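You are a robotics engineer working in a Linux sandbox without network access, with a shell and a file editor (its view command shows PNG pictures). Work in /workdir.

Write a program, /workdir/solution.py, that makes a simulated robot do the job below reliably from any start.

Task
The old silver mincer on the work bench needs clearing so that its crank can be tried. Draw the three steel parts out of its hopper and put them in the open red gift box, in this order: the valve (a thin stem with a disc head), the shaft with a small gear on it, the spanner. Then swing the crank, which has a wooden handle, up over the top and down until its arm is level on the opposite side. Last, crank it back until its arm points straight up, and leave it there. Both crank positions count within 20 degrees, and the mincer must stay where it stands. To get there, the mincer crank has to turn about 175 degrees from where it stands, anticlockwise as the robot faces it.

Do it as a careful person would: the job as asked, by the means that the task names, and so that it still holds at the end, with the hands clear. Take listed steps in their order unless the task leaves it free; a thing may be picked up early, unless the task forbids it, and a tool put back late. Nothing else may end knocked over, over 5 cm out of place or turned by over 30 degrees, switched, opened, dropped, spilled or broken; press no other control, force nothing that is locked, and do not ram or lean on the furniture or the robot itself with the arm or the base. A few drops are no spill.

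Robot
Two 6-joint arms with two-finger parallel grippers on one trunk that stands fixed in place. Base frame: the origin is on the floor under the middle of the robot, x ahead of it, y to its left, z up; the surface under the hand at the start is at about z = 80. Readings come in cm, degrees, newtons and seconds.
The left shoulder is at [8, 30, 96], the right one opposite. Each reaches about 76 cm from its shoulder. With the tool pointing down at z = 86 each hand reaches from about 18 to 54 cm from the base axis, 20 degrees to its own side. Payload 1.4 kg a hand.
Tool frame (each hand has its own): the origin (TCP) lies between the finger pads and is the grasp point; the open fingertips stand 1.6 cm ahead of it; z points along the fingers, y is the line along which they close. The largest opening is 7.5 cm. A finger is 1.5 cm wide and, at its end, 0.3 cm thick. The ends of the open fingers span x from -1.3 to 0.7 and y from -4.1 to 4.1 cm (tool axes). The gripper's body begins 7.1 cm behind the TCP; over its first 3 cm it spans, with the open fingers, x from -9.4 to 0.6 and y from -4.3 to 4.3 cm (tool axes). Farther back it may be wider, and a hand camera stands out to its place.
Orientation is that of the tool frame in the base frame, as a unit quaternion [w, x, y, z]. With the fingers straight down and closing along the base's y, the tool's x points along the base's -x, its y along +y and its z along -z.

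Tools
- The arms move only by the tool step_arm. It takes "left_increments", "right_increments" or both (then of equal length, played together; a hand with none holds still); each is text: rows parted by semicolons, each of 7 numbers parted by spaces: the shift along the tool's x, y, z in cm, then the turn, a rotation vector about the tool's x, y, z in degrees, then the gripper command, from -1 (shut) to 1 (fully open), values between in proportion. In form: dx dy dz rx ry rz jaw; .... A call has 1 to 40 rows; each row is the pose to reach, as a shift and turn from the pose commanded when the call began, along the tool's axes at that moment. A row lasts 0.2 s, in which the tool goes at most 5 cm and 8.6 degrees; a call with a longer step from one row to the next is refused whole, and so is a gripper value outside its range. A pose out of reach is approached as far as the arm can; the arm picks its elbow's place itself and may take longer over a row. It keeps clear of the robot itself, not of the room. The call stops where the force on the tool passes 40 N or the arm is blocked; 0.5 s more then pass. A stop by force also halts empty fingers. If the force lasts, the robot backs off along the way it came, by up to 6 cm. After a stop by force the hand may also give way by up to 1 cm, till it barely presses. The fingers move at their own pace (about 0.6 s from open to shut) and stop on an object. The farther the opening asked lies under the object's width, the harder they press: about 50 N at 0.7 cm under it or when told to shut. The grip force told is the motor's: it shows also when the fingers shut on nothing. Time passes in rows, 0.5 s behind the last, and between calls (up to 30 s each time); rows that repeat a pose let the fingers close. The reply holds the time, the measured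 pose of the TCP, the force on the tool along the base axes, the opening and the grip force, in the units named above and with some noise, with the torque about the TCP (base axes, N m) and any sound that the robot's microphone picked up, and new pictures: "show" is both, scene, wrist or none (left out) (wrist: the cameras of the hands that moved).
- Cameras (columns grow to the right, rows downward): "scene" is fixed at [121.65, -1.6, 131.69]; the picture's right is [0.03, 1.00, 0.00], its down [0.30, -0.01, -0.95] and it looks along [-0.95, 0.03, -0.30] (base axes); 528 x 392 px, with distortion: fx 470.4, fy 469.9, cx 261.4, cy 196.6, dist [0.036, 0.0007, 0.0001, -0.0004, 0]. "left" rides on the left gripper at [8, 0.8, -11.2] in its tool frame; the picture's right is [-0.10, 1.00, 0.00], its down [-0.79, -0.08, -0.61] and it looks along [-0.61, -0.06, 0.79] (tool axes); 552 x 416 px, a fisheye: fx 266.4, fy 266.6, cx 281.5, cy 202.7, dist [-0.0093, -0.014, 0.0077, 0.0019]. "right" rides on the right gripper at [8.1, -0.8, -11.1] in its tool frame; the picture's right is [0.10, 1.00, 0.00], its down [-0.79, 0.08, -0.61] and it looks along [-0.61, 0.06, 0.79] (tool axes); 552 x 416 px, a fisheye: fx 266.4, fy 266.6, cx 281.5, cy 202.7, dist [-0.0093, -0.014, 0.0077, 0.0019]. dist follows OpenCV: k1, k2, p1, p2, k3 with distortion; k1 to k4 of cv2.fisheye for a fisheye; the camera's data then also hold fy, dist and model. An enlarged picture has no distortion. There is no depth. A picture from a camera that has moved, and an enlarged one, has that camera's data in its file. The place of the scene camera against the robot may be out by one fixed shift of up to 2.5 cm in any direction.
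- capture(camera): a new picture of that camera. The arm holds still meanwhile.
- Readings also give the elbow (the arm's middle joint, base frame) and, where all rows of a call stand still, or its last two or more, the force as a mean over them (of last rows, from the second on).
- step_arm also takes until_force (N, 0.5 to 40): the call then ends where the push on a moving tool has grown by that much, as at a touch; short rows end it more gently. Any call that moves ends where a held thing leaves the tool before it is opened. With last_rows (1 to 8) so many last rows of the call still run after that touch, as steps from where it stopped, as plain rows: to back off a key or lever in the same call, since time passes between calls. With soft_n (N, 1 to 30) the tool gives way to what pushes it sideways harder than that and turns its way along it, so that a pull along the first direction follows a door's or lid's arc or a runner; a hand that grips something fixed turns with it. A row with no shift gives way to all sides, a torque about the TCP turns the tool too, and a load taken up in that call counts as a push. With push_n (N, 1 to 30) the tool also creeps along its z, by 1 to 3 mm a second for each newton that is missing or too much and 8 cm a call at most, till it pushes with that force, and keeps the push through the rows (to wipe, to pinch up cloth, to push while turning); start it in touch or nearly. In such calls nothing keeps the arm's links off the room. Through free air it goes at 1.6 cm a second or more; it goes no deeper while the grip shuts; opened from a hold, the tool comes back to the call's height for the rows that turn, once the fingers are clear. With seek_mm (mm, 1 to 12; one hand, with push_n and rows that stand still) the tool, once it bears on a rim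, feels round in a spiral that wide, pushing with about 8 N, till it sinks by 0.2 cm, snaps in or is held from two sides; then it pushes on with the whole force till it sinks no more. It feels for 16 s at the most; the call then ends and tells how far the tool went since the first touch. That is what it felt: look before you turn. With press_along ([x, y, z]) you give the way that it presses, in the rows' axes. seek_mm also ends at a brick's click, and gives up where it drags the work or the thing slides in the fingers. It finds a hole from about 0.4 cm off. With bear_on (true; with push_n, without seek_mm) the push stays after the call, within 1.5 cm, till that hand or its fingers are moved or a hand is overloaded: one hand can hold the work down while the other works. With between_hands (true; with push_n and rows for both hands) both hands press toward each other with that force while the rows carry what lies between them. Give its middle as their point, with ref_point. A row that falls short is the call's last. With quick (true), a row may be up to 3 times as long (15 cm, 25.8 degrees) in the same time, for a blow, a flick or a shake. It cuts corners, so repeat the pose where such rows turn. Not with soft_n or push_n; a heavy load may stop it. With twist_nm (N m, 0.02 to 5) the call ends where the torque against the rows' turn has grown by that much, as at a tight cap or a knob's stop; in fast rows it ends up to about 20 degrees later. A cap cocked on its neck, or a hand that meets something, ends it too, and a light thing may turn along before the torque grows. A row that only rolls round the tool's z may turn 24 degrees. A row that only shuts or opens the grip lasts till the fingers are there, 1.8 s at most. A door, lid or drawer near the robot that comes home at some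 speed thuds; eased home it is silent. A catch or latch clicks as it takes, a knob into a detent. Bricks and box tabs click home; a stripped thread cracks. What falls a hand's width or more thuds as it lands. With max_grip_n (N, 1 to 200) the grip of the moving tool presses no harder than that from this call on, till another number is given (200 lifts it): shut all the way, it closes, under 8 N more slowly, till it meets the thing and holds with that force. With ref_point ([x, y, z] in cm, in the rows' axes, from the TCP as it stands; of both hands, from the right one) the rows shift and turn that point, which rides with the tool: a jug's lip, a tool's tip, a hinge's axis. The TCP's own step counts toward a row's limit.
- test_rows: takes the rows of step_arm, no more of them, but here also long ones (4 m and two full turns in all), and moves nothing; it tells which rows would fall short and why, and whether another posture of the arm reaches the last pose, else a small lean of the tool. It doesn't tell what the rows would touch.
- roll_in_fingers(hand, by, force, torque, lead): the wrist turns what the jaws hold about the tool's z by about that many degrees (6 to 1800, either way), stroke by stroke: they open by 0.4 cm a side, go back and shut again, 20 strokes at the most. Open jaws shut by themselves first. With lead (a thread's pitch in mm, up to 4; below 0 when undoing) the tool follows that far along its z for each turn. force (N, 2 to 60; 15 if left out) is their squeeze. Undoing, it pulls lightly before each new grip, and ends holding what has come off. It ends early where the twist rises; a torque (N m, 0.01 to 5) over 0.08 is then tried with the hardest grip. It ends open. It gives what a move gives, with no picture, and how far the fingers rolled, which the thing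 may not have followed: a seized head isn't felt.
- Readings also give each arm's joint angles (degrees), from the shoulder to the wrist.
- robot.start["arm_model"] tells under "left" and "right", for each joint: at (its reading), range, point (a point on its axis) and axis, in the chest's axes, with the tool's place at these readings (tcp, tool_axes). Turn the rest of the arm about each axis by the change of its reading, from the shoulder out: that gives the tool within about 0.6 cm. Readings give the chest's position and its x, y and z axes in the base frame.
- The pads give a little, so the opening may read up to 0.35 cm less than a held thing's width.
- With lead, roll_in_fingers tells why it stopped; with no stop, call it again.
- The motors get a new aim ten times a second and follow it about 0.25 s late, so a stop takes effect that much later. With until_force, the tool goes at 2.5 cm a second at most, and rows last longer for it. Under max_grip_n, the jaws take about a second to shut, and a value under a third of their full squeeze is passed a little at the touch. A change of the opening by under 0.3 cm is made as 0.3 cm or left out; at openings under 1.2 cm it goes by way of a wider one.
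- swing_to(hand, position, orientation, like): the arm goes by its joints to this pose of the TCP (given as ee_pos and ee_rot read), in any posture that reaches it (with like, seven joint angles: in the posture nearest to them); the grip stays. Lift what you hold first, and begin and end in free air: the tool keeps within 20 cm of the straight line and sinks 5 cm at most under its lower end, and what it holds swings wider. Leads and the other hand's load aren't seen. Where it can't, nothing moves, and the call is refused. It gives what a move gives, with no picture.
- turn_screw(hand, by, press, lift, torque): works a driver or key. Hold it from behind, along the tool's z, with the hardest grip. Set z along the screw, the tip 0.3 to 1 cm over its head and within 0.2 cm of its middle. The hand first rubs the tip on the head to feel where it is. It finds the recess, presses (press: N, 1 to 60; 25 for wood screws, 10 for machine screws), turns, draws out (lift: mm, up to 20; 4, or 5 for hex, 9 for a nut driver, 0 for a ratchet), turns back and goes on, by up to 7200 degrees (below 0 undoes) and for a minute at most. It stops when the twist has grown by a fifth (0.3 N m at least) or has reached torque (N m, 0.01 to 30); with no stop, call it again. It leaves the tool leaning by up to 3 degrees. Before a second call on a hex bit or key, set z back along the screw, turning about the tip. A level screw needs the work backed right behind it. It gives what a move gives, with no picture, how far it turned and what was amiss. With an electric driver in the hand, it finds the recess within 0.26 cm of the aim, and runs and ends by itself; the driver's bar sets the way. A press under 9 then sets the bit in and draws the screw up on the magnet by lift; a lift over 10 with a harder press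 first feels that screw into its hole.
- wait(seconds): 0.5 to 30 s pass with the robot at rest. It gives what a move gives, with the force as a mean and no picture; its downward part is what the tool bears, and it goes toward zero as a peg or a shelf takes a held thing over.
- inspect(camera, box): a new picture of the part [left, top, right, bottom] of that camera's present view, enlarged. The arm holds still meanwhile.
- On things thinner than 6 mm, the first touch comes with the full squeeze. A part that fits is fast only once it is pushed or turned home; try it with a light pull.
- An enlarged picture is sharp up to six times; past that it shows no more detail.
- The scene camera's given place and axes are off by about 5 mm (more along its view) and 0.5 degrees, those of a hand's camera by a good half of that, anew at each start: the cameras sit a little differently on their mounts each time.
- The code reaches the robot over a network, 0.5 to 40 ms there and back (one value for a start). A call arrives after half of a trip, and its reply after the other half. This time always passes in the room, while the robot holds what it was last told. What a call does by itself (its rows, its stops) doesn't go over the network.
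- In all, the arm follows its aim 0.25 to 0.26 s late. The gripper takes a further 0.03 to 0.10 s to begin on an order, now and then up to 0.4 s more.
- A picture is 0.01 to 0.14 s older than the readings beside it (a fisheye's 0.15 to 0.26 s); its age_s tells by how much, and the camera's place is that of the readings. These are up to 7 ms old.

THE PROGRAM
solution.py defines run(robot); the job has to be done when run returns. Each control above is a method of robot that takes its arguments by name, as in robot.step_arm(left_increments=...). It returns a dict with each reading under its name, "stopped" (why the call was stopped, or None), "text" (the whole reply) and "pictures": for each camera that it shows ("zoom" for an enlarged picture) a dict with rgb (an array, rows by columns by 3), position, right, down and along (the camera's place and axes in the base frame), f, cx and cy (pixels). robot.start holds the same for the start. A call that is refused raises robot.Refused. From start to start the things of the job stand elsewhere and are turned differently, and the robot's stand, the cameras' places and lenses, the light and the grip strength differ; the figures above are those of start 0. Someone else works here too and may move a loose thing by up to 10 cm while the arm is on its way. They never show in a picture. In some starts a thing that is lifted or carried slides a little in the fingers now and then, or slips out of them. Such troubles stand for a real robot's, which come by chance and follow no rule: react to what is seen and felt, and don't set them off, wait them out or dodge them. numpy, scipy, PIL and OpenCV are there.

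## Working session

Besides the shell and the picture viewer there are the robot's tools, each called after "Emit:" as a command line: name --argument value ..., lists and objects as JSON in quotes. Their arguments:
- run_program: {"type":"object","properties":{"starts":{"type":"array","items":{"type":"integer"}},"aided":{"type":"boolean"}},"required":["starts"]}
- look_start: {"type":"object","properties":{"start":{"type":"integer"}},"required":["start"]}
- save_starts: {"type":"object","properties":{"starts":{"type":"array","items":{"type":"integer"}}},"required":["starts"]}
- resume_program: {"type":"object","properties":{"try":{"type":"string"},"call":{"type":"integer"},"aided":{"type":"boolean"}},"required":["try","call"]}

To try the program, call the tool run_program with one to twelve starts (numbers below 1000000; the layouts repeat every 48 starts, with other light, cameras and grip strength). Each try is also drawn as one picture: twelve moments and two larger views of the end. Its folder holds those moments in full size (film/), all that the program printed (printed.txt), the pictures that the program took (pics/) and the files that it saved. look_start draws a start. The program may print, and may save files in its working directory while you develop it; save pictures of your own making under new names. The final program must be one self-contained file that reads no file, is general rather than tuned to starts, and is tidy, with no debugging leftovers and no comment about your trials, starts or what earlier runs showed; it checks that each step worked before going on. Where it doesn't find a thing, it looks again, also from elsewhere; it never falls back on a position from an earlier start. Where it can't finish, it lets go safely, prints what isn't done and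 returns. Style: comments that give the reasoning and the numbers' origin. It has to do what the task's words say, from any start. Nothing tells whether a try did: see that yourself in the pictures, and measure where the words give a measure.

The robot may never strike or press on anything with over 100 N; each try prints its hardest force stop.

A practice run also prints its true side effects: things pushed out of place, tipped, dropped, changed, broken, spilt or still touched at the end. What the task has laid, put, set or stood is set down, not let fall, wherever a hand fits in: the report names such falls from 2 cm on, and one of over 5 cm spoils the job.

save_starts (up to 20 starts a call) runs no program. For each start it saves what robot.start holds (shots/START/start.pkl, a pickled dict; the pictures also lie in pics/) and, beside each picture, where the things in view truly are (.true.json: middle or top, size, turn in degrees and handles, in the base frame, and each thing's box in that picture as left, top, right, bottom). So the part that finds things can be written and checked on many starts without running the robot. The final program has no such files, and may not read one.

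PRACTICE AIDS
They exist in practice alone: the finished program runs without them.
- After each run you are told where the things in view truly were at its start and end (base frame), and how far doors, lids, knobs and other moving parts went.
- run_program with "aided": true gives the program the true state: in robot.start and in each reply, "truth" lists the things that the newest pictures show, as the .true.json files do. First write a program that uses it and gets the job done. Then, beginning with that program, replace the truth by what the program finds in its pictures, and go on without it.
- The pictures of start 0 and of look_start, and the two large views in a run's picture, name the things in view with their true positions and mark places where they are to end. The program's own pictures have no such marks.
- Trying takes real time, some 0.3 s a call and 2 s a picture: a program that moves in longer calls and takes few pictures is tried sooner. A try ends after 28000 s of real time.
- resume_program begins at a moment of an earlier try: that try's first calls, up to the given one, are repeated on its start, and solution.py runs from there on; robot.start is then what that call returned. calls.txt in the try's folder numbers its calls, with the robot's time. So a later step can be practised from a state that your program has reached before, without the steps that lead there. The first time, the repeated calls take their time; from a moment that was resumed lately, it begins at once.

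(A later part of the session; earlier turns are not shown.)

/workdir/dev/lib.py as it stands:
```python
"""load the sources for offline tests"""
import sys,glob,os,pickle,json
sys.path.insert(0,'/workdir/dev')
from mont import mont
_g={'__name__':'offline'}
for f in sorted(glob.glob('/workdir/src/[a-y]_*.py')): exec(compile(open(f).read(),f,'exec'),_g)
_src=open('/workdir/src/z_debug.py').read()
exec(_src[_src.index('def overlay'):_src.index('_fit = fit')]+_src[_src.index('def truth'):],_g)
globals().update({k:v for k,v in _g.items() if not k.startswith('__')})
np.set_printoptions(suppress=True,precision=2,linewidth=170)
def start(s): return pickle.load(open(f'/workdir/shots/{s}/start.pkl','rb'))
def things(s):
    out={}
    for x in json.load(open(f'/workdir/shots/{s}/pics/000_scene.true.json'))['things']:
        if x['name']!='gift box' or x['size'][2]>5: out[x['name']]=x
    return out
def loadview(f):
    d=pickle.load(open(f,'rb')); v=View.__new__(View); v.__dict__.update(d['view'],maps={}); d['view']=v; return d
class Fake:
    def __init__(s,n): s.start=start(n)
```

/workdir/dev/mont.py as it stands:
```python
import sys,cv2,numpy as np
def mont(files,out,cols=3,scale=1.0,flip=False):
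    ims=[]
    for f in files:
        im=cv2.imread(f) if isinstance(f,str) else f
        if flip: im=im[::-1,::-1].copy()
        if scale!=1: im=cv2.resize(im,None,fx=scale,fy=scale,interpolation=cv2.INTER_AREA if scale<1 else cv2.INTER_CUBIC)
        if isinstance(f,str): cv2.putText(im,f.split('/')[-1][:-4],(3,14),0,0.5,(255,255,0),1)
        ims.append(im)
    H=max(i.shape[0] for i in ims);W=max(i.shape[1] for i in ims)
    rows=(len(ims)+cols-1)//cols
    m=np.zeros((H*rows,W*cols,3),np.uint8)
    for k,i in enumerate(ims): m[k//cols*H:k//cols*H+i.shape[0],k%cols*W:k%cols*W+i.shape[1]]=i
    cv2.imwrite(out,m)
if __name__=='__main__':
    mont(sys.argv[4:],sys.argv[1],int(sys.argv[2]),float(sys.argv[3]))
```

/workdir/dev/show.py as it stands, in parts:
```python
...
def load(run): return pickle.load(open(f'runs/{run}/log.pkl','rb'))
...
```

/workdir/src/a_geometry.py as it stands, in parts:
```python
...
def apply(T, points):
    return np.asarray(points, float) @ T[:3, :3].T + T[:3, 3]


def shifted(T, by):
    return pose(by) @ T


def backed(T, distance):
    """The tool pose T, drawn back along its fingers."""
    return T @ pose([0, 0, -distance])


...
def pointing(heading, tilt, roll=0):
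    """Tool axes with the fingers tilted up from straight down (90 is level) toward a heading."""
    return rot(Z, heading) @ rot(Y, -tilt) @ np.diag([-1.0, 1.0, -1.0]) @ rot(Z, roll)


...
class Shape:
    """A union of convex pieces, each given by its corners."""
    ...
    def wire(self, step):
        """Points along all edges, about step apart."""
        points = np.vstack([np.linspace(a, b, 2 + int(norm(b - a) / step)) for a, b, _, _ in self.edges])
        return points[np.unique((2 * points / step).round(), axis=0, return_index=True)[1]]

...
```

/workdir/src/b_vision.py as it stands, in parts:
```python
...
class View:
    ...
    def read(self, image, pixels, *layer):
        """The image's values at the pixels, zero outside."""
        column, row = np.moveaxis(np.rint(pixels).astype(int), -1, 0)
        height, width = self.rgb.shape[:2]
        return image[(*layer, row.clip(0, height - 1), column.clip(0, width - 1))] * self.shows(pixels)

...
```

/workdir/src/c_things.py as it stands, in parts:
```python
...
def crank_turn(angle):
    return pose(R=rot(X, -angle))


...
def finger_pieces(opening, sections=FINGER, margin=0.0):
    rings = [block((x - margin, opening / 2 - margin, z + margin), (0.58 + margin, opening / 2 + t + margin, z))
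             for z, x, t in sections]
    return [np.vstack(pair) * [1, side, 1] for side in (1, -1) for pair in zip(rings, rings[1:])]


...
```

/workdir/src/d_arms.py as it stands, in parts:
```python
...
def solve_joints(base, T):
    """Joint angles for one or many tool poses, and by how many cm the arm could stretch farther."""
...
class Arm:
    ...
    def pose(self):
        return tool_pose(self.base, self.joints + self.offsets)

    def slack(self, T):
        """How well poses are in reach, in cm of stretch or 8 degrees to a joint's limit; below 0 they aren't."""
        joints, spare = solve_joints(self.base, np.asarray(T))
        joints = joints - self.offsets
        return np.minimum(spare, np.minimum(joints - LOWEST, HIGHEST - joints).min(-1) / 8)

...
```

```bash
cd /workdir && cat dev/u2.py && cat > src/e_plan.py <<'E'
# ------------------------------------------------------------------ planning

LEFT_AXES = np.array([[0, 0, 1], [0, 1, 0], [-1, 0, 0]], float)  # fingers along a part's x, camera toward its tail


def left_hold(part):
    """The left tool's pose in the part's frame."""
    return pose([0, 0, part.head_at], LEFT_AXES)


def right_hold(at, lead):
    """The right tool's pose in a part's frame: a quarter turn round it from the left's, clear of that hand,
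    and with the part's head lead degrees ahead."""
    return pose([0, 0, at], rot(Z, 90) @ LEFT_AXES @ rot(Y, -lead))


def corner_gap(a, b):
    """Signed distance from the quarter plane where a and b are both below zero."""
    return np.hypot(np.maximum(a, 0), np.maximum(b, 0)) + np.minimum(np.maximum(a, b), 0)


def rod_gap(points, a, b, radius):
    """Distance of points from a round rod that goes from a to b."""
    along = ((points - a) @ (b - a) / ((b - a) @ (b - a))).clip(0, 1)
    return norm(points - a - along[..., None] * (b - a), axis=-1) - radius


def mincer_rods(mincer, angle):
    """The mincer, roughly, as rods: handle, arm, barrel, and hopper with its parts and feet."""
    end = apply(crank_turn(angle), [0, -CRANK_RADIUS, 0])
    rods = [(end + (HANDLE_TIP + 0.8) * X, end - X, 1.2), (end - X, 0 * X, 1.1), (2 * X, 11 * X, 3.5),
            ([6, 0, -8], [7, 0, 9], 5.5)]
    return [(apply(mincer, a), apply(mincer, b), radius) for a, b, radius in rods]


def tool_poses(settings):
    """Poses from rows of x, y, z, heading, tilt, and a lean about the level line of that heading."""
    T = np.tile(np.eye(4), (len(settings), 1, 1))
    T[:, :3, :3] = Rotation.from_euler("ZXY", settings[:, [3, 5, 4]] * [1, 1, -1], degrees=True).as_matrix()
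    T[:, :3, :3] = T[:, :3, :3] @ pointing(0, 0)
    T[:, :3, 3] = settings[:, :3]
    return T


def climb(merit, start, scatter, rounds, draws=120):
    """Random search: each round draws settings like the best fifth of the last. Gives the best and its merit."""
    rng = np.random.default_rng(0)
    best, covariance = start, np.diag(np.square(scatter))
    for _ in range(rounds):
        tries = np.vstack([best, rng.multivariate_normal(best, covariance, draws)])
        merits = merit(tries)
        steps = tries[np.argsort(-merits)[:draws // 5]] - best
        best, covariance = best + steps[0], 0.4 * covariance + 0.6 * steps.T @ steps / len(steps)
    return best, merits.max()


class Laying:
    """The search for a way to lay a part, held at a given pose in the tool, on the box's floor.

    A part is only 1.3 cm shorter than the box is wide, the crank may stand over the box, and a far box can
    only be reached with the hand tilted toward its near wall. So the poses with the most room are searched,
    as settings for tool_poses in the box's frame."""

    def __init__(self, arm, part, held, opening, box, laid, rods):
        self.arm, self.part, self.held, self.box = arm, part, held, box
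        inner = np.vstack([apply(held, part.shape.wire(1.0)), Shape(finger_pieces(opening) + PALM).wire(1.0)])
        outer = Shape(CAMERA).wire(1.0)  # the camera stays outside the box, the rest inside its walls
        self.points = np.float32(np.vstack([inner, outer]))
        self.outward = np.float32(np.r_[-np.ones(len(inner)), np.ones(len(outer))])
        rods = [(np.float32(apply(inv(box), a)), np.float32(apply(inv(box), b)), radius) for a, b, radius in rods]
        self.rods = [rod for rod in rods if rod_gap(10 * Z, *rod) < 20]
        self.laid = [apply(T, [-5 * Z, 5 * Z]) for T in laid]

    def survey(self, settings):
        """The room to all sides, which is below zero where the arm doesn't reach, and the lowest point's height."""
        T = tool_poses(settings)
        moved = self.points @ np.float32(T[:, :3, :3].transpose(0, 2, 1)) + np.float32(T[:, None, :3, 3])
        beyond = np.abs(moved[..., :2]).max(-1) - BOX_HALF + BOX_WALL / 2
        gaps = [corner_gap(self.outward * beyond - BOX_WALL / 2, moved[..., 2] - BOX_HEIGHT).min(1)]
        gaps += [rod_gap(moved, *rod).min(1) - 0.2 for rod in self.rods]  # the crank's place is less sure
        return np.min(gaps + [3 * self.arm.slack(self.box @ T)], axis=0), moved[..., 2].min(1)

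    def lowered(self, settings):
        """The settings with z counted from where the hand or the part comes within 0.2 cm of the floor."""
        lowest = (tool_poses(settings)[:, 2, :3] @ self.points.T).min(1)
        return np.c_[settings[:, :2], BOX_FLOOR + 0.2 - lowest + np.abs(settings[:, 2]), settings[:, 3:]]

    def merit(self, settings):
        """Room beyond 1 cm is worth little. Next come a fall of under 2 cm, and fingertips that don't come down
        on the parts laid before."""
        settings = self.lowered(settings)
        room = self.survey(settings)[0]
        fall = (tool_poses(settings) @ self.held)[:, 2, 3] - BOX_FLOOR - self.part.rests_at
        merit = np.minimum(room, 1 + 0.1 * (room - 1)) - 0.002 * np.abs(settings[:, 5])
        merit -= 0.05 * fall + 0.2 * np.maximum(fall - 1.5, 0) + 3 * np.maximum(fall - 4, 0)
        return merit + sum(0.1 * np.minimum(rod_gap(settings[:, :3], a, b, 0) - 2.5, 0) for a, b in self.laid)

    def way_up(self, end):
        """The way out of the box and past the crank, 1.5 cm a step, and the least room on it.
        A dozen ways are followed at once, since the roomiest at first may end under the handle."""
        rng = np.random.default_rng(0)
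        scatter = np.array([0.45, 0.45, 0, 3, 3, 3])
        ways, least, costs = end[None, None], self.survey(end[None])[0], np.zeros(1)
        while self.survey(ways[0, -1:])[1][0] < BOX_HEIGHT + 5.5:  # the handle ends 4 cm over the rim
            parents = np.arange(240) % len(ways)
            changes = rng.standard_normal((240, 6)).clip(-2, 2) * np.linspace(0, 1.5, 240)[:, None] * (scatter > 0)
            steps = changes * scatter + [0, 0, 1.5, 0, 0, 0]
            halfway, room = (self.survey(ways[parents, -1] + share * steps)[0] for share in (0.5, 1))
            least = np.min([least[parents], halfway, room], axis=0)
            costs = costs[parents] + 0.015 * (changes ** 2).sum(1) - 0.2 * np.minimum(room, 2)
            kept = np.argsort(costs - 3 * np.minimum(least, 1))[:12]
            ways = np.concatenate([ways[parents], (ways[parents, -1] + steps)[:, None]], 1)[kept]
            least, costs = least[kept], costs[kept]
        return ways[0], least[0]

    def best(self):
        """Tool poses from over the box down to its floor, and their merit; None where there is no way."""
        bearing = np.degrees(np.arctan2(*apply(inv(self.box), self.arm.base)[1::-1])) + 180
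        ends = []
        for heading in bearing + np.arange(-75, 76, 25):
            start = np.r_[-(pointing(heading, 26) @ self.held[:3, 3])[:2], 0, heading, 26, 0]
            ends.append(climb(self.merit, start, [1.5, 1.5, 0.5, 10, 8, 12], 14))
        found, worth = None, -np.inf
        for settings, merit in sorted(ends, key=lambda end: -end[1]):
            end = self.lowered(settings[None])
            room = self.survey(end)[0][0]
            if room > 0.3 and merit > worth + 0.05:
                way, least = self.way_up(end[0])
                merit -= min(room, 1) - min(least, 1)
                if least > 0.3 and merit > worth:
                    found, worth = list(self.box @ tool_poses(way[::-1])), merit
        return found, worth
E
cat > dev/u2.py <<'E'
from lib import *
import time
class A:
    base=np.array([6,-30,96.]); offsets=np.zeros(6); slack=Arm.slack
def layout(s):
    t=things(s); b=t['gift box']; m=t['mincer ornament']
    return pose([*b['middle'][:2],80],rot(Z,b['turn'] if 'turn' in b else b['turned'])), pose([m['middle'][0]-10.6,m['middle'][1]+0.2,90.7])
if __name__=='__main__':
  for s in map(int,sys.argv[1:]):
    box,minc=layout(s); out='%2d box %s rel %s'%(s,box[:2,3].round(0),(box[:2,3]-minc[:2,3]).round(0))
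    t=time.time()
    for part in (VALVE,):
      for at,lead,w in ((part.waist_at,26,part.waist_width),(-3,40,.9),(-4.2,55,.9)):
        held=inv(right_hold(at,lead)); L=Laying(A(),part,held,w+1,box,[],mincer_rods(minc,5.7))
        path,merit=L.best()
        if path is None: out+=' |      none                    '; continue
        T=path[-1]; fall=(T@held)[2,3]-80.7-part.rests_at
        out+=' | m %5.2f fall %.1f tilt %2.0f sl %.1f'%(merit,fall,np.degrees(np.arccos(-T[2,2])),A().slack(T))
    print(out,'%.1fs'%(time.time()-t),flush=True)
E
python - <<'E'
import json
print([x for x in json.load(open('/workdir/shots/0/pics/000_scene.true.json'))['things'] if x['name'] in('gift box','mincer ornament')])
E
```

```text
from lib import *
import time
c=Calibration(); R=Arm(Fake(0),'right',c)
for s in map(int,sys.argv[1:]):
  th=things(s); b=th['gift box']; B=pose([*b['centre'][:2],80],rot(Z,b['yaw'])); TM=pose(th['mincer crank']['pivot'])
  for at,lead in((None,26),(-2.8,26),(-4.2,35),(-4.2,45),(-4.2,55)):
    rods=mincer_rods(TM,5.7); laid=[]; out=''; t=time.time()
    for part in PARTS:
        held=inv(right_hold(part.waist_at if at is None else at,lead))
        try: path,m=plan_laying(R,part,held,B,laid,rods)
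        except Trouble as e: out+=' | FAIL'; continue
        T=path[-1]; P=T@held; laid.append(P)
        hand=hand_shape(part.waist_width+1).wire(.4); z=T[:3,2]; pw=part.shape.wire(.4)
        rim=min(wall_gap(p[None])[0] for U in path for p in apply(inv(B)@U@held,pw) if abs(p[2]-9.7)<.8)
        out+=' | %.2f t%2.0f h%+3.0f p %.1f/%.1f h %.1f c %4.1f f %.1f'%(m,np.degrees(np.arccos(-z[2])),np.degrees(np.arctan2(z[1],z[0])),wall_gap(apply(inv(B)@P,pw)).min(),rim,min(wall_gap(apply(inv(B)@U,hand)).min() for U in path),min(rod_gap(apply(U,hand),*r).min() for U in path for r in rods),P[2,3]-80.7-part.rests_at)
    print('%2d'%s,at,lead,out)
[{'name': 'gift box', 'centre': [53.9, -15.6, 84.8], 'size': [13.1, 13.1, 9.7], 'yaw': -53.0, 'tilt': 0, 'foot_top_z': [80.0, 89.7], 'box': [107, 299, 218, 395]}, {'name': 'mincer ornament', 'centre': [65.8, 9.9, 87.8], 'size': [10.0, 19.8, 15.7], 'yaw': 90.0, 'tilt': 0, 'foot_top_z': [80.0, 95.7], 'box': [289, 305, 354, 395]}]
```

```bash
cd /workdir && python - <<'E'
import re
s=open('dev/u2.py').read()
s=s.replace("""t=things(s); b=t['gift box']; m=t['mincer ornament']
    return pose([*b['middle'][:2],80],rot(Z,b['turn'] if 'turn' in b else b['turned'])), pose([m['middle'][0]-10.6,m['middle'][1]+0.2,90.7])""","""t=things(s); b=t['gift box']
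    return pose([*b['centre'][:2],80],rot(Z,b['yaw'])), pose(t['mincer crank']['pivot'])""")
open('dev/u2.py','w').write(s)
E
cd dev; export OMP_NUM_THREADS=1 OPENBLAS_NUM_THREADS=1; (python u2.py $(seq 0 23) > /tmp/a.txt &  python u2.py $(seq 24 47) > /tmp/b.txt; wait); cat /tmp/a.txt /tmp/b.txt
```

```text
 0 box [ 54. -16.] rel [ -1. -26.] | m  0.89 fall 1.5 tilt 25 sl 5.6 | m  0.60 fall 2.7 tilt 25 sl 6.3 | m  0.47 fall 3.3 tilt 26 sl 3.2 4.0s
 1 box [ 53. -23.] rel [-12. -33.] | m  0.90 fall 1.6 tilt 24 sl 7.0 | m  0.59 fall 2.7 tilt 25 sl 3.6 | m  0.47 fall 3.3 tilt 26 sl 5.9 4.0s
 2 box [ 60. -34.] rel [ -5. -39.] | m  0.89 fall 1.5 tilt 26 sl 3.1 | m  0.60 fall 2.7 tilt 25 sl 5.1 | m  0.47 fall 3.3 tilt 26 sl 5.2 1.8s
 3 box [ 54. -19.] rel [ -1. -24.] | m  0.87 fall 1.7 tilt 24 sl 6.9 | m  0.59 fall 2.7 tilt 23 sl 6.0 | m  0.46 fall 3.4 tilt 25 sl 6.5 4.3s
 4 box [ 49. -26.] rel [-12. -36.] | m  0.89 fall 1.6 tilt 23 sl 7.5 | m  0.60 fall 2.7 tilt 23 sl 4.5 | m  0.46 fall 3.3 tilt 26 sl 6.2 3.4s
 5 box [ 58. -32.] rel [ -2. -38.] | m  0.89 fall 1.5 tilt 27 sl 4.1 | m  0.60 fall 2.7 tilt 24 sl 4.0 | m  0.47 fall 3.3 tilt 26 sl 4.1 3.9s
 6 box [ 58. -25.] rel [ -2. -30.] | m  0.90 fall 1.6 tilt 24 sl 4.3 | m  0.59 fall 2.7 tilt 22 sl 5.8 | m  0.47 fall 3.3 tilt 26 sl 6.2 3.9s
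 7 box [ 67. -37.] rel [  6. -37.] | m  0.75 fall 0.8 tilt 31 sl 0.3 | m  0.50 fall 2.9 tilt 30 sl 0.6 | m  0.40 fall 3.5 tilt 31 sl 0.4 1.9s
 8 box [ 55. -33.] rel [ -5. -38.] | m  0.89 fall 1.6 tilt 24 sl 3.1 | m  0.60 fall 2.7 tilt 25 sl 6.2 | m  0.47 fall 3.4 tilt 26 sl 4.1 3.1s
 9 box [ 55. -44.] rel [ -0. -44.] | m  0.87 fall 1.5 tilt 25 sl 6.3 | m  0.60 fall 2.7 tilt 24 sl 5.1 | m  0.47 fall 3.3 tilt 26 sl 4.9 1.9s
10 box [ 48. -27.] rel [-12. -32.] | m  0.89 fall 1.5 tilt 26 sl 4.9 | m  0.60 fall 2.7 tilt 25 sl 5.7 | m  0.47 fall 3.3 tilt 26 sl 6.9 4.1s
11 box [ 60. -36.] rel [  0. -46.] | m  0.87 fall 1.7 tilt 25 sl 3.6 | m  0.59 fall 2.8 tilt 21 sl 2.7 | m  0.46 fall 3.3 tilt 26 sl 5.2 1.8s
12 box [ 48. -25.] rel [ -7. -26.] | m  0.88 fall 1.7 tilt 24 sl 6.4 | m  0.60 fall 2.7 tilt 23 sl 7.3 | m  0.47 fall 3.3 tilt 26 sl 7.4 4.2s
13 box [ 53. -40.] rel [ -2. -46.] | m  0.88 fall 1.6 tilt 23 sl 6.6 | m  0.60 fall 2.6 tilt 26 sl 7.6 | m  0.47 fall 3.3 tilt 26 sl 1.1 1.9s
14 box [ 58. -31.] rel [  3. -36.] | m  0.89 fall 1.6 tilt 23 sl 0.6 | m  0.60 fall 2.7 tilt 23 sl 5.5 | m  0.47 fall 3.3 tilt 26 sl 3.3 4.0s
15 box [ 49. -36.] rel [-11. -36.] | m  0.89 fall 1.5 tilt 28 sl 5.7 | m  0.60 fall 2.7 tilt 25 sl 5.1 | m  0.47 fall 3.3 tilt 26 sl 6.3 2.9s
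16 box [ 63. -43.] rel [ -3. -43.] | m  0.80 fall 0.9 tilt 26 sl 1.2 | m  0.55 fall 2.7 tilt 25 sl 0.4 | m  0.45 fall 3.4 tilt 27 sl 1.3 2.0s
17 box [ 54. -34.] rel [ -6. -34.] | m  0.89 fall 1.5 tilt 24 sl 6.9 | m  0.60 fall 2.7 tilt 25 sl 4.8 | m  0.46 fall 3.3 tilt 26 sl 5.9 4.1s
18 box [ 56. -15.] rel [ -4. -25.] | m  0.89 fall 1.6 tilt 25 sl 4.0 | m  0.60 fall 2.7 tilt 24 sl 5.3 | m  0.46 fall 3.4 tilt 26 sl 5.6 4.1s
19 box [ 60. -26.] rel [ -6. -31.] | m  0.90 fall 1.5 tilt 25 sl 3.3 | m  0.60 fall 2.7 tilt 24 sl 4.9 | m  0.46 fall 3.3 tilt 26 sl 5.5 4.1s
20 box [ 60. -38.] rel [ -0. -43.] | m  0.89 fall 1.6 tilt 24 sl 2.8 | m  0.60 fall 2.6 tilt 27 sl 5.9 | m  0.46 fall 3.4 tilt 26 sl 5.7 1.9s
21 box [ 54. -18.] rel [-11. -23.] | m  0.88 fall 1.6 tilt 24 sl 6.6 | m  0.56 fall 2.9 tilt 17 sl 5.1 | m  0.47 fall 3.3 tilt 26 sl 4.7 4.2s
22 box [ 69. -25.] rel [  4. -35.] | m  0.69 fall 1.1 tilt 40 sl 0.4 | m  0.26 fall 3.9 tilt 33 sl 0.4 | m  0.37 fall 3.5 tilt 32 sl 0.4 4.1s
23 box [ 58. -15.] rel [ -7. -20.] |      none                     | m  0.34 fall 3.6 tilt 16 sl 1.4 | m  0.41 fall 3.5 tilt 23 sl 4.8 6.6s
24 box [ 47. -22.] rel [ -8. -28.] | m  0.89 fall 1.5 tilt 25 sl 7.1 | m  0.61 fall 2.6 tilt 26 sl 6.4 | m  0.47 fall 3.3 tilt 26 sl 7.2 4.0s
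25 box [ 56. -37.] rel [ -4. -42.] | m  0.89 fall 1.5 tilt 25 sl 4.3 | m  0.60 fall 2.7 tilt 24 sl 6.3 | m  0.47 fall 3.3 tilt 26 sl 6.4 1.9s
26 box [ 61. -41.] rel [  1. -41.] | m  0.87 fall 1.5 tilt 27 sl 2.6 | m  0.60 fall 2.6 tilt 27 sl 3.5 | m  0.46 fall 3.3 tilt 26 sl 1.2 1.9s
27 box [ 57. -36.] rel [ -3. -46.] | m  0.89 fall 1.5 tilt 26 sl 1.1 | m  0.60 fall 2.7 tilt 25 sl 6.0 | m  0.47 fall 3.3 tilt 26 sl 5.9 1.9s
28 box [ 63. -26.] rel [  2. -36.] | m  0.89 fall 1.5 tilt 26 sl 1.6 | m  0.60 fall 2.7 tilt 23 sl 1.6 | m  0.47 fall 3.3 tilt 26 sl 2.7 3.9s
29 box [ 54. -25.] rel [-11. -35.] | m  0.89 fall 1.5 tilt 24 sl 2.7 | m  0.60 fall 2.6 tilt 26 sl 3.9 | m  0.47 fall 3.3 tilt 26 sl 6.5 4.0s
30 box [ 55. -19.] rel [ -5. -24.] | m  0.80 fall 0.9 tilt 26 sl 6.7 | m  0.58 fall 2.8 tilt 21 sl 5.7 | m  0.47 fall 3.3 tilt 26 sl 6.7 3.8s
31 box [ 60. -36.] rel [ -5. -41.] | m  0.88 fall 1.5 tilt 25 sl 3.7 | m  0.60 fall 2.7 tilt 25 sl 5.1 | m  0.47 fall 3.3 tilt 26 sl 5.5 1.8s
32 box [ 51. -39.] rel [ -4. -44.] | m  0.88 fall 1.5 tilt 25 sl 6.2 | m  0.60 fall 2.7 tilt 24 sl 6.9 | m  0.47 fall 3.3 tilt 26 sl 6.9 1.9s
33 box [ 51. -22.] rel [ -9. -27.] | m  0.89 fall 1.5 tilt 27 sl 7.7 | m  0.60 fall 2.7 tilt 25 sl 0.8 | m  0.47 fall 3.4 tilt 25 sl 3.1 4.2s
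34 box [ 47. -21.] rel [ -8. -26.] | m  0.89 fall 1.6 tilt 24 sl 5.0 | m  0.59 fall 2.7 tilt 22 sl 0.6 | m  0.47 fall 3.3 tilt 26 sl 5.6 4.2s
35 box [ 50. -23.] rel [-15. -33.] | m  0.89 fall 1.6 tilt 23 sl 6.9 | m  0.59 fall 2.7 tilt 24 sl 4.8 | m  0.47 fall 3.3 tilt 26 sl 6.7 3.2s
36 box [ 56. -22.] rel [  1. -23.] | m  0.83 fall 1.0 tilt 26 sl 6.7 | m  0.57 fall 2.9 tilt 19 sl 3.8 | m  0.47 fall 3.3 tilt 26 sl 3.3 6.1s
37 box [ 56. -28.] rel [ -4. -33.] | m  0.87 fall 1.5 tilt 27 sl 7.5 | m  0.60 fall 2.7 tilt 23 sl 6.5 | m  0.47 fall 3.3 tilt 26 sl 6.9 4.0s
38 box [ 54. -41.] rel [ -7. -41.] | m  0.89 fall 1.6 tilt 25 sl 6.8 | m  0.60 fall 2.7 tilt 26 sl 4.0 | m  0.47 fall 3.3 tilt 26 sl 4.9 1.8s
39 box [ 64. -38.] rel [ -1. -38.] | m  0.79 fall 0.8 tilt 28 sl 0.5 | m  0.61 fall 2.6 tilt 25 sl 1.6 | m  0.46 fall 3.4 tilt 26 sl 1.9 2.0s
40 box [ 56. -15.] rel [  1. -20.] |      none                     | m  0.34 fall 3.7 tilt 13 sl 0.9 | m  0.41 fall 3.6 tilt 22 sl 1.8 6.9s
41 box [ 50. -37.] rel [ -5. -42.] | m  0.89 fall 1.6 tilt 23 sl 2.6 | m  0.60 fall 2.7 tilt 25 sl 7.9 | m  0.47 fall 3.3 tilt 26 sl 3.6 1.9s
42 box [ 51. -16.] rel [ -4. -26.] | m  0.90 fall 1.5 tilt 26 sl 7.5 | m  0.60 fall 2.7 tilt 25 sl 6.3 | m  0.46 fall 3.4 tilt 25 sl 6.3 4.0s
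43 box [ 56. -43.] rel [  1. -43.] | m  0.88 fall 1.7 tilt 23 sl 2.2 | m  0.60 fall 2.6 tilt 26 sl 4.7 | m  0.47 fall 3.4 tilt 25 sl 4.7 1.9s
44 box [ 65. -21.] rel [  0. -31.] | m  0.76 fall 0.7 tilt 29 sl 0.5 | m  0.55 fall 2.8 tilt 28 sl 0.5 | m  0.43 fall 3.3 tilt 31 sl 0.7 5.0s
45 box [ 62. -40.] rel [ -3. -40.] | m  0.87 fall 1.7 tilt 25 sl 0.4 | m  0.59 fall 2.7 tilt 25 sl 2.6 | m  0.47 fall 3.3 tilt 26 sl 3.1 1.9s
46 box [ 60. -42.] rel [ -6. -42.] | m  0.90 fall 1.5 tilt 24 sl 1.7 | m  0.60 fall 2.7 tilt 25 sl 4.9 | m  0.46 fall 3.4 tilt 26 sl 5.0 1.9s
47 box [ 56. -43.] rel [ -4. -44.] | m  0.89 fall 1.6 tilt 24 sl 1.5 | m  0.60 fall 2.7 tilt 25 sl 2.7 | m  0.47 fall 3.3 tilt 26 sl 3.5 1.9s
```

```bash
cd /workdir && sed -i 's/3 \* self.arm.slack(self.box @ T)/2 * self.arm.slack(self.box @ T)/' src/e_plan.py && cat > dev/u4.py <<'E'
from lib import *
class A:
    offsets=np.zeros(6); slack=Arm.slack
    def __init__(s,y): s.base=np.array([6,y,96.])
L,R=A(30),A(-30)
for lean,tilt in((20,48),(30,48),(20,45)):
 print(lean,tilt)
 for px in(55.2,65.2):
  for py in(0.1,10.1):
    M=pose([px,py,90.7]); top=pose([-5.5,-CRANK_RADIUS,0],rot(X,lean)@pointing(0,tilt))
    print(px,py,np.array([R.slack(M@crank_turn(a)@top) for a in(6,20,35,50,65)]),np.array([R.slack(backed(M@crank_turn(a)@top,7)) for a in(6,20,35,50,65)]),np.array([R.slack(shifted(M@crank_turn(a)@top,[-7,0,0])) for a in(6,20,35,50,65)]))
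 T=pose([0,0,10.7])@crank_turn(5.7)@top
 print('lowest', apply(T,Shape(finger_pieces(5.5)).corners)[:,2].min(), apply(T,Shape(CAMERA).corners)[:,2].min())
cage=pose([-5.5,-CRANK_RADIUS+1.3,0], rot(X,90)@pointing(0,90))
for px in(55.2,65.2):
  for py in(0.1,10.1):
    M=pose([px,py,90.7]); print(px,py,np.array([L.slack(M@crank_turn(a)@cage) for a in(6,30,50,90,120,150,180,190)]),np.array([L.slack(backed(M@crank_turn(a)@cage,9)) for a in(6,30,50,90,120,150,180,190)]))
E
cd dev; python u4.py
```

```text
20 48
55.2 0.1 [7.18 8.66 6.9  4.82 1.01] [ 6.57  7.52  5.39  2.79 -1.59] [5.28 6.86 6.61 4.48 1.44]
55.2 10.1 [ 8.49  7.86  5.18 -0.71 -6.95] [ 7.77  6.68  3.59 -2.58 -9.7 ] [ 6.65  7.34  5.16  1.53 -4.73]
65.2 0.1 [ 9.78  7.72  3.82 -0.26 -4.31] [ 9.2   7.26  4.54 -0.45 -5.44] [ 8.11  8.69  6.79  4.3  -0.41]
65.2 10.1 [  8.04   3.94  -0.99  -6.17 -11.41] [  8.77   5.5   -0.61  -6.85 -13.11] [ 9.42  7.7   3.62 -2.2  -8.13]
lowest 10.344881904218532 11.226845066187536
30 48
55.2 0.1 [6.77 8.22 7.33 5.26 1.77] [ 6.04  7.87  5.95  3.55 -1.02] [4.83 6.4  7.25 5.08 2.36]
55.2 10.1 [ 7.81  8.74  6.06  0.8  -5.55] [ 6.9   7.63  4.72 -0.57 -7.88] [ 5.94  7.94  6.12  2.89 -3.07]
65.2 0.1 [ 9.91  8.46  4.66  0.39 -3.9 ] [ 8.96  7.81  5.62  0.52 -4.65] [7.7  9.14 7.19 5.1  0.23]
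65.2 10.1 [  9.54   5.44   0.39  -4.98 -10.42] [  9.76   7.17   1.24  -5.21 -11.64] [ 8.73  8.53  5.2  -0.79 -6.86]
lowest 9.92684826980207 10.93915924176772
20 45
55.2 0.1 [ 7.6   8.21  6.2   3.92 -0.48] [ 7.1   6.88  4.66  1.76 -3.17] [5.66 7.28 6.13 3.73 0.34]
55.2 10.1 [ 8.9   7.25  4.19 -2.01 -8.34] [  8.28   6.02   2.68  -4.09 -11.22] [ 7.01  7.39  4.51  0.43 -5.92]
65.2 0.1 [ 9.09  6.49  2.53 -1.64 -5.83] [ 8.47  6.47  2.91 -2.17 -7.3 ] [ 8.56  8.03  6.04  2.93 -1.92]
65.2 10.1 [  6.95   2.77  -2.25  -7.53 -12.93] [  8.04   4.01  -2.18  -8.52 -14.89] [ 9.43  7.02  2.39 -3.52 -9.58]
lowest 10.313617019532497 11.990767009610261
55.2 0.1 [ 3.29  3.46  3.77  5.02  5.12  2.35 -1.42 -2.33] [ 2.23  2.35  2.6   3.65  3.74  1.39 -4.13 -5.32]
55.2 10.1 [ 3.49  4.22  4.67  5.98  4.25  2.15 -1.86 -2.86] [ 2.5   2.96  3.34  4.29  2.34  0.45 -5.28 -6.58]
65.2 0.1 [-1.47  0.48  3.12  6.14  5.76  3.43  0.83  0.18] [ 3.4   3.57  3.89  5.15  5.15  2.43 -1.17 -2.06]
65.2 10.1 [ 4.25  5.33  5.79  6.49  5.41  3.17  0.57 -0.13] [ 3.62  4.35  4.8   6.    4.5   2.22 -1.58 -2.55]
```

```bash
cd /workdir && cat > dev/u4.py <<'E'
from lib import *
class A:
    offsets=np.zeros(6); slack=Arm.slack
    def __init__(s,y): s.base=np.array([6,y,96.])
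L,R=A(30),A(-30)
for sk,at in((0,-6.5),(15,-6.5),(20,-6.5),(20,-5.5)):
 print(sk,at)
 def cage(a):
    T=crank_turn(a)@pose([at,-CRANK_RADIUS+1.0,0], rot(X,90)@pointing(0,90))
    return pose(T[:3,3],rot(Y,sk*np.clip((a-90)/90,0,1))@T[:3,:3])
 for px in(55.2,65.2):
  for py in(0.1,10.1):
    M=pose([px,py,90.7]); print(px,py,np.array([L.slack(M@cage(a)) for a in(25,35,45,60,90,120,150,165,180,188)]),solve_joints(L.base,M@cage(184))[0].round(0))
E
cd dev; python u4.py
```

```text
0 -6.5
55.2 0.1 [ 3.27  3.39  3.54  3.87  4.89  5.18  2.32  0.26 -1.7  -2.5 ] [ -20.   46.  149. -105.   20.  -94.]
55.2 10.1 [ 4.    4.16  4.38  4.85  5.87  4.04  2.16 -0.06 -2.14 -3.01] [   2.   46.  153. -109.   -2.  -94.]
65.2 0.1 [0.33 1.46 2.81 4.98 6.04 5.73 3.33 1.91 0.6  0.04] [-14.  49. 126. -86.  14. -94.]
65.2 10.1 [ 5.13  5.3   5.53  6.    6.49  5.41  3.09  1.67  0.35 -0.26] [  1.  48. 129. -88.  -1. -94.]
15 -6.5
55.2 0.1 [3.27 3.39 3.54 3.87 4.89 5.81 3.98 3.35 2.7  1.63] [-19.  26. 151. -71.  19. -99.]
55.2 10.1 [4.   4.16 4.38 4.85 5.87 4.53 3.27 2.82 2.32 1.13] [  2.  25. 154. -74.  -2. -94.]
65.2 0.1 [0.33 1.46 2.81 4.98 6.04 7.06 5.89 4.96 3.03 2.02] [-14.  36. 127. -58.  14. -98.]
65.2 10.1 [5.13 5.3  5.53 6.   6.49 6.68 5.63 4.8  3.54 2.53] [  1.  35. 130. -60.  -1. -94.]
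20 -6.5
55.2 0.1 [3.27 3.39 3.54 3.87 4.89 5.99 4.27 3.65 2.67 1.65] [ -19.   21.  149.  -59.   18. -101.]
55.2 10.1 [4.   4.16 4.38 4.85 5.87 4.71 3.58 3.13 2.86 2.55] [  2.  19. 153. -62.  -1. -93.]
65.2 0.1 [0.33 1.46 2.81 4.98 6.04 7.5  6.72 4.83 2.89 1.88] [-14.  33. 125. -47.  13. -99.]
65.2 10.1 [5.13 5.3  5.53 6.   6.49 7.11 6.47 5.38 3.55 2.54] [  1.  32. 128. -50.  -1. -94.]
20 -5.5
55.2 0.1 [3.39 3.5  3.66 3.99 5.02 6.21 4.53 3.92 2.7  1.68] [ -18.   22.  147.  -58.   17. -100.]
55.2 10.1 [4.13 4.29 4.51 4.98 6.07 4.95 3.84 3.41 3.15 2.55] [  2.  20. 150. -61.  -1. -93.]
65.2 0.1 [-0.27  0.85  2.18  4.57  6.14  7.58  6.73  4.84  2.91  1.89] [-14.  35. 122. -46.  13. -99.]
65.2 10.1 [5.23 5.4  5.63 6.1  6.57 7.17 6.56 5.38 3.55 2.54] [  1.  33. 125. -48.  -1. -94.]
```

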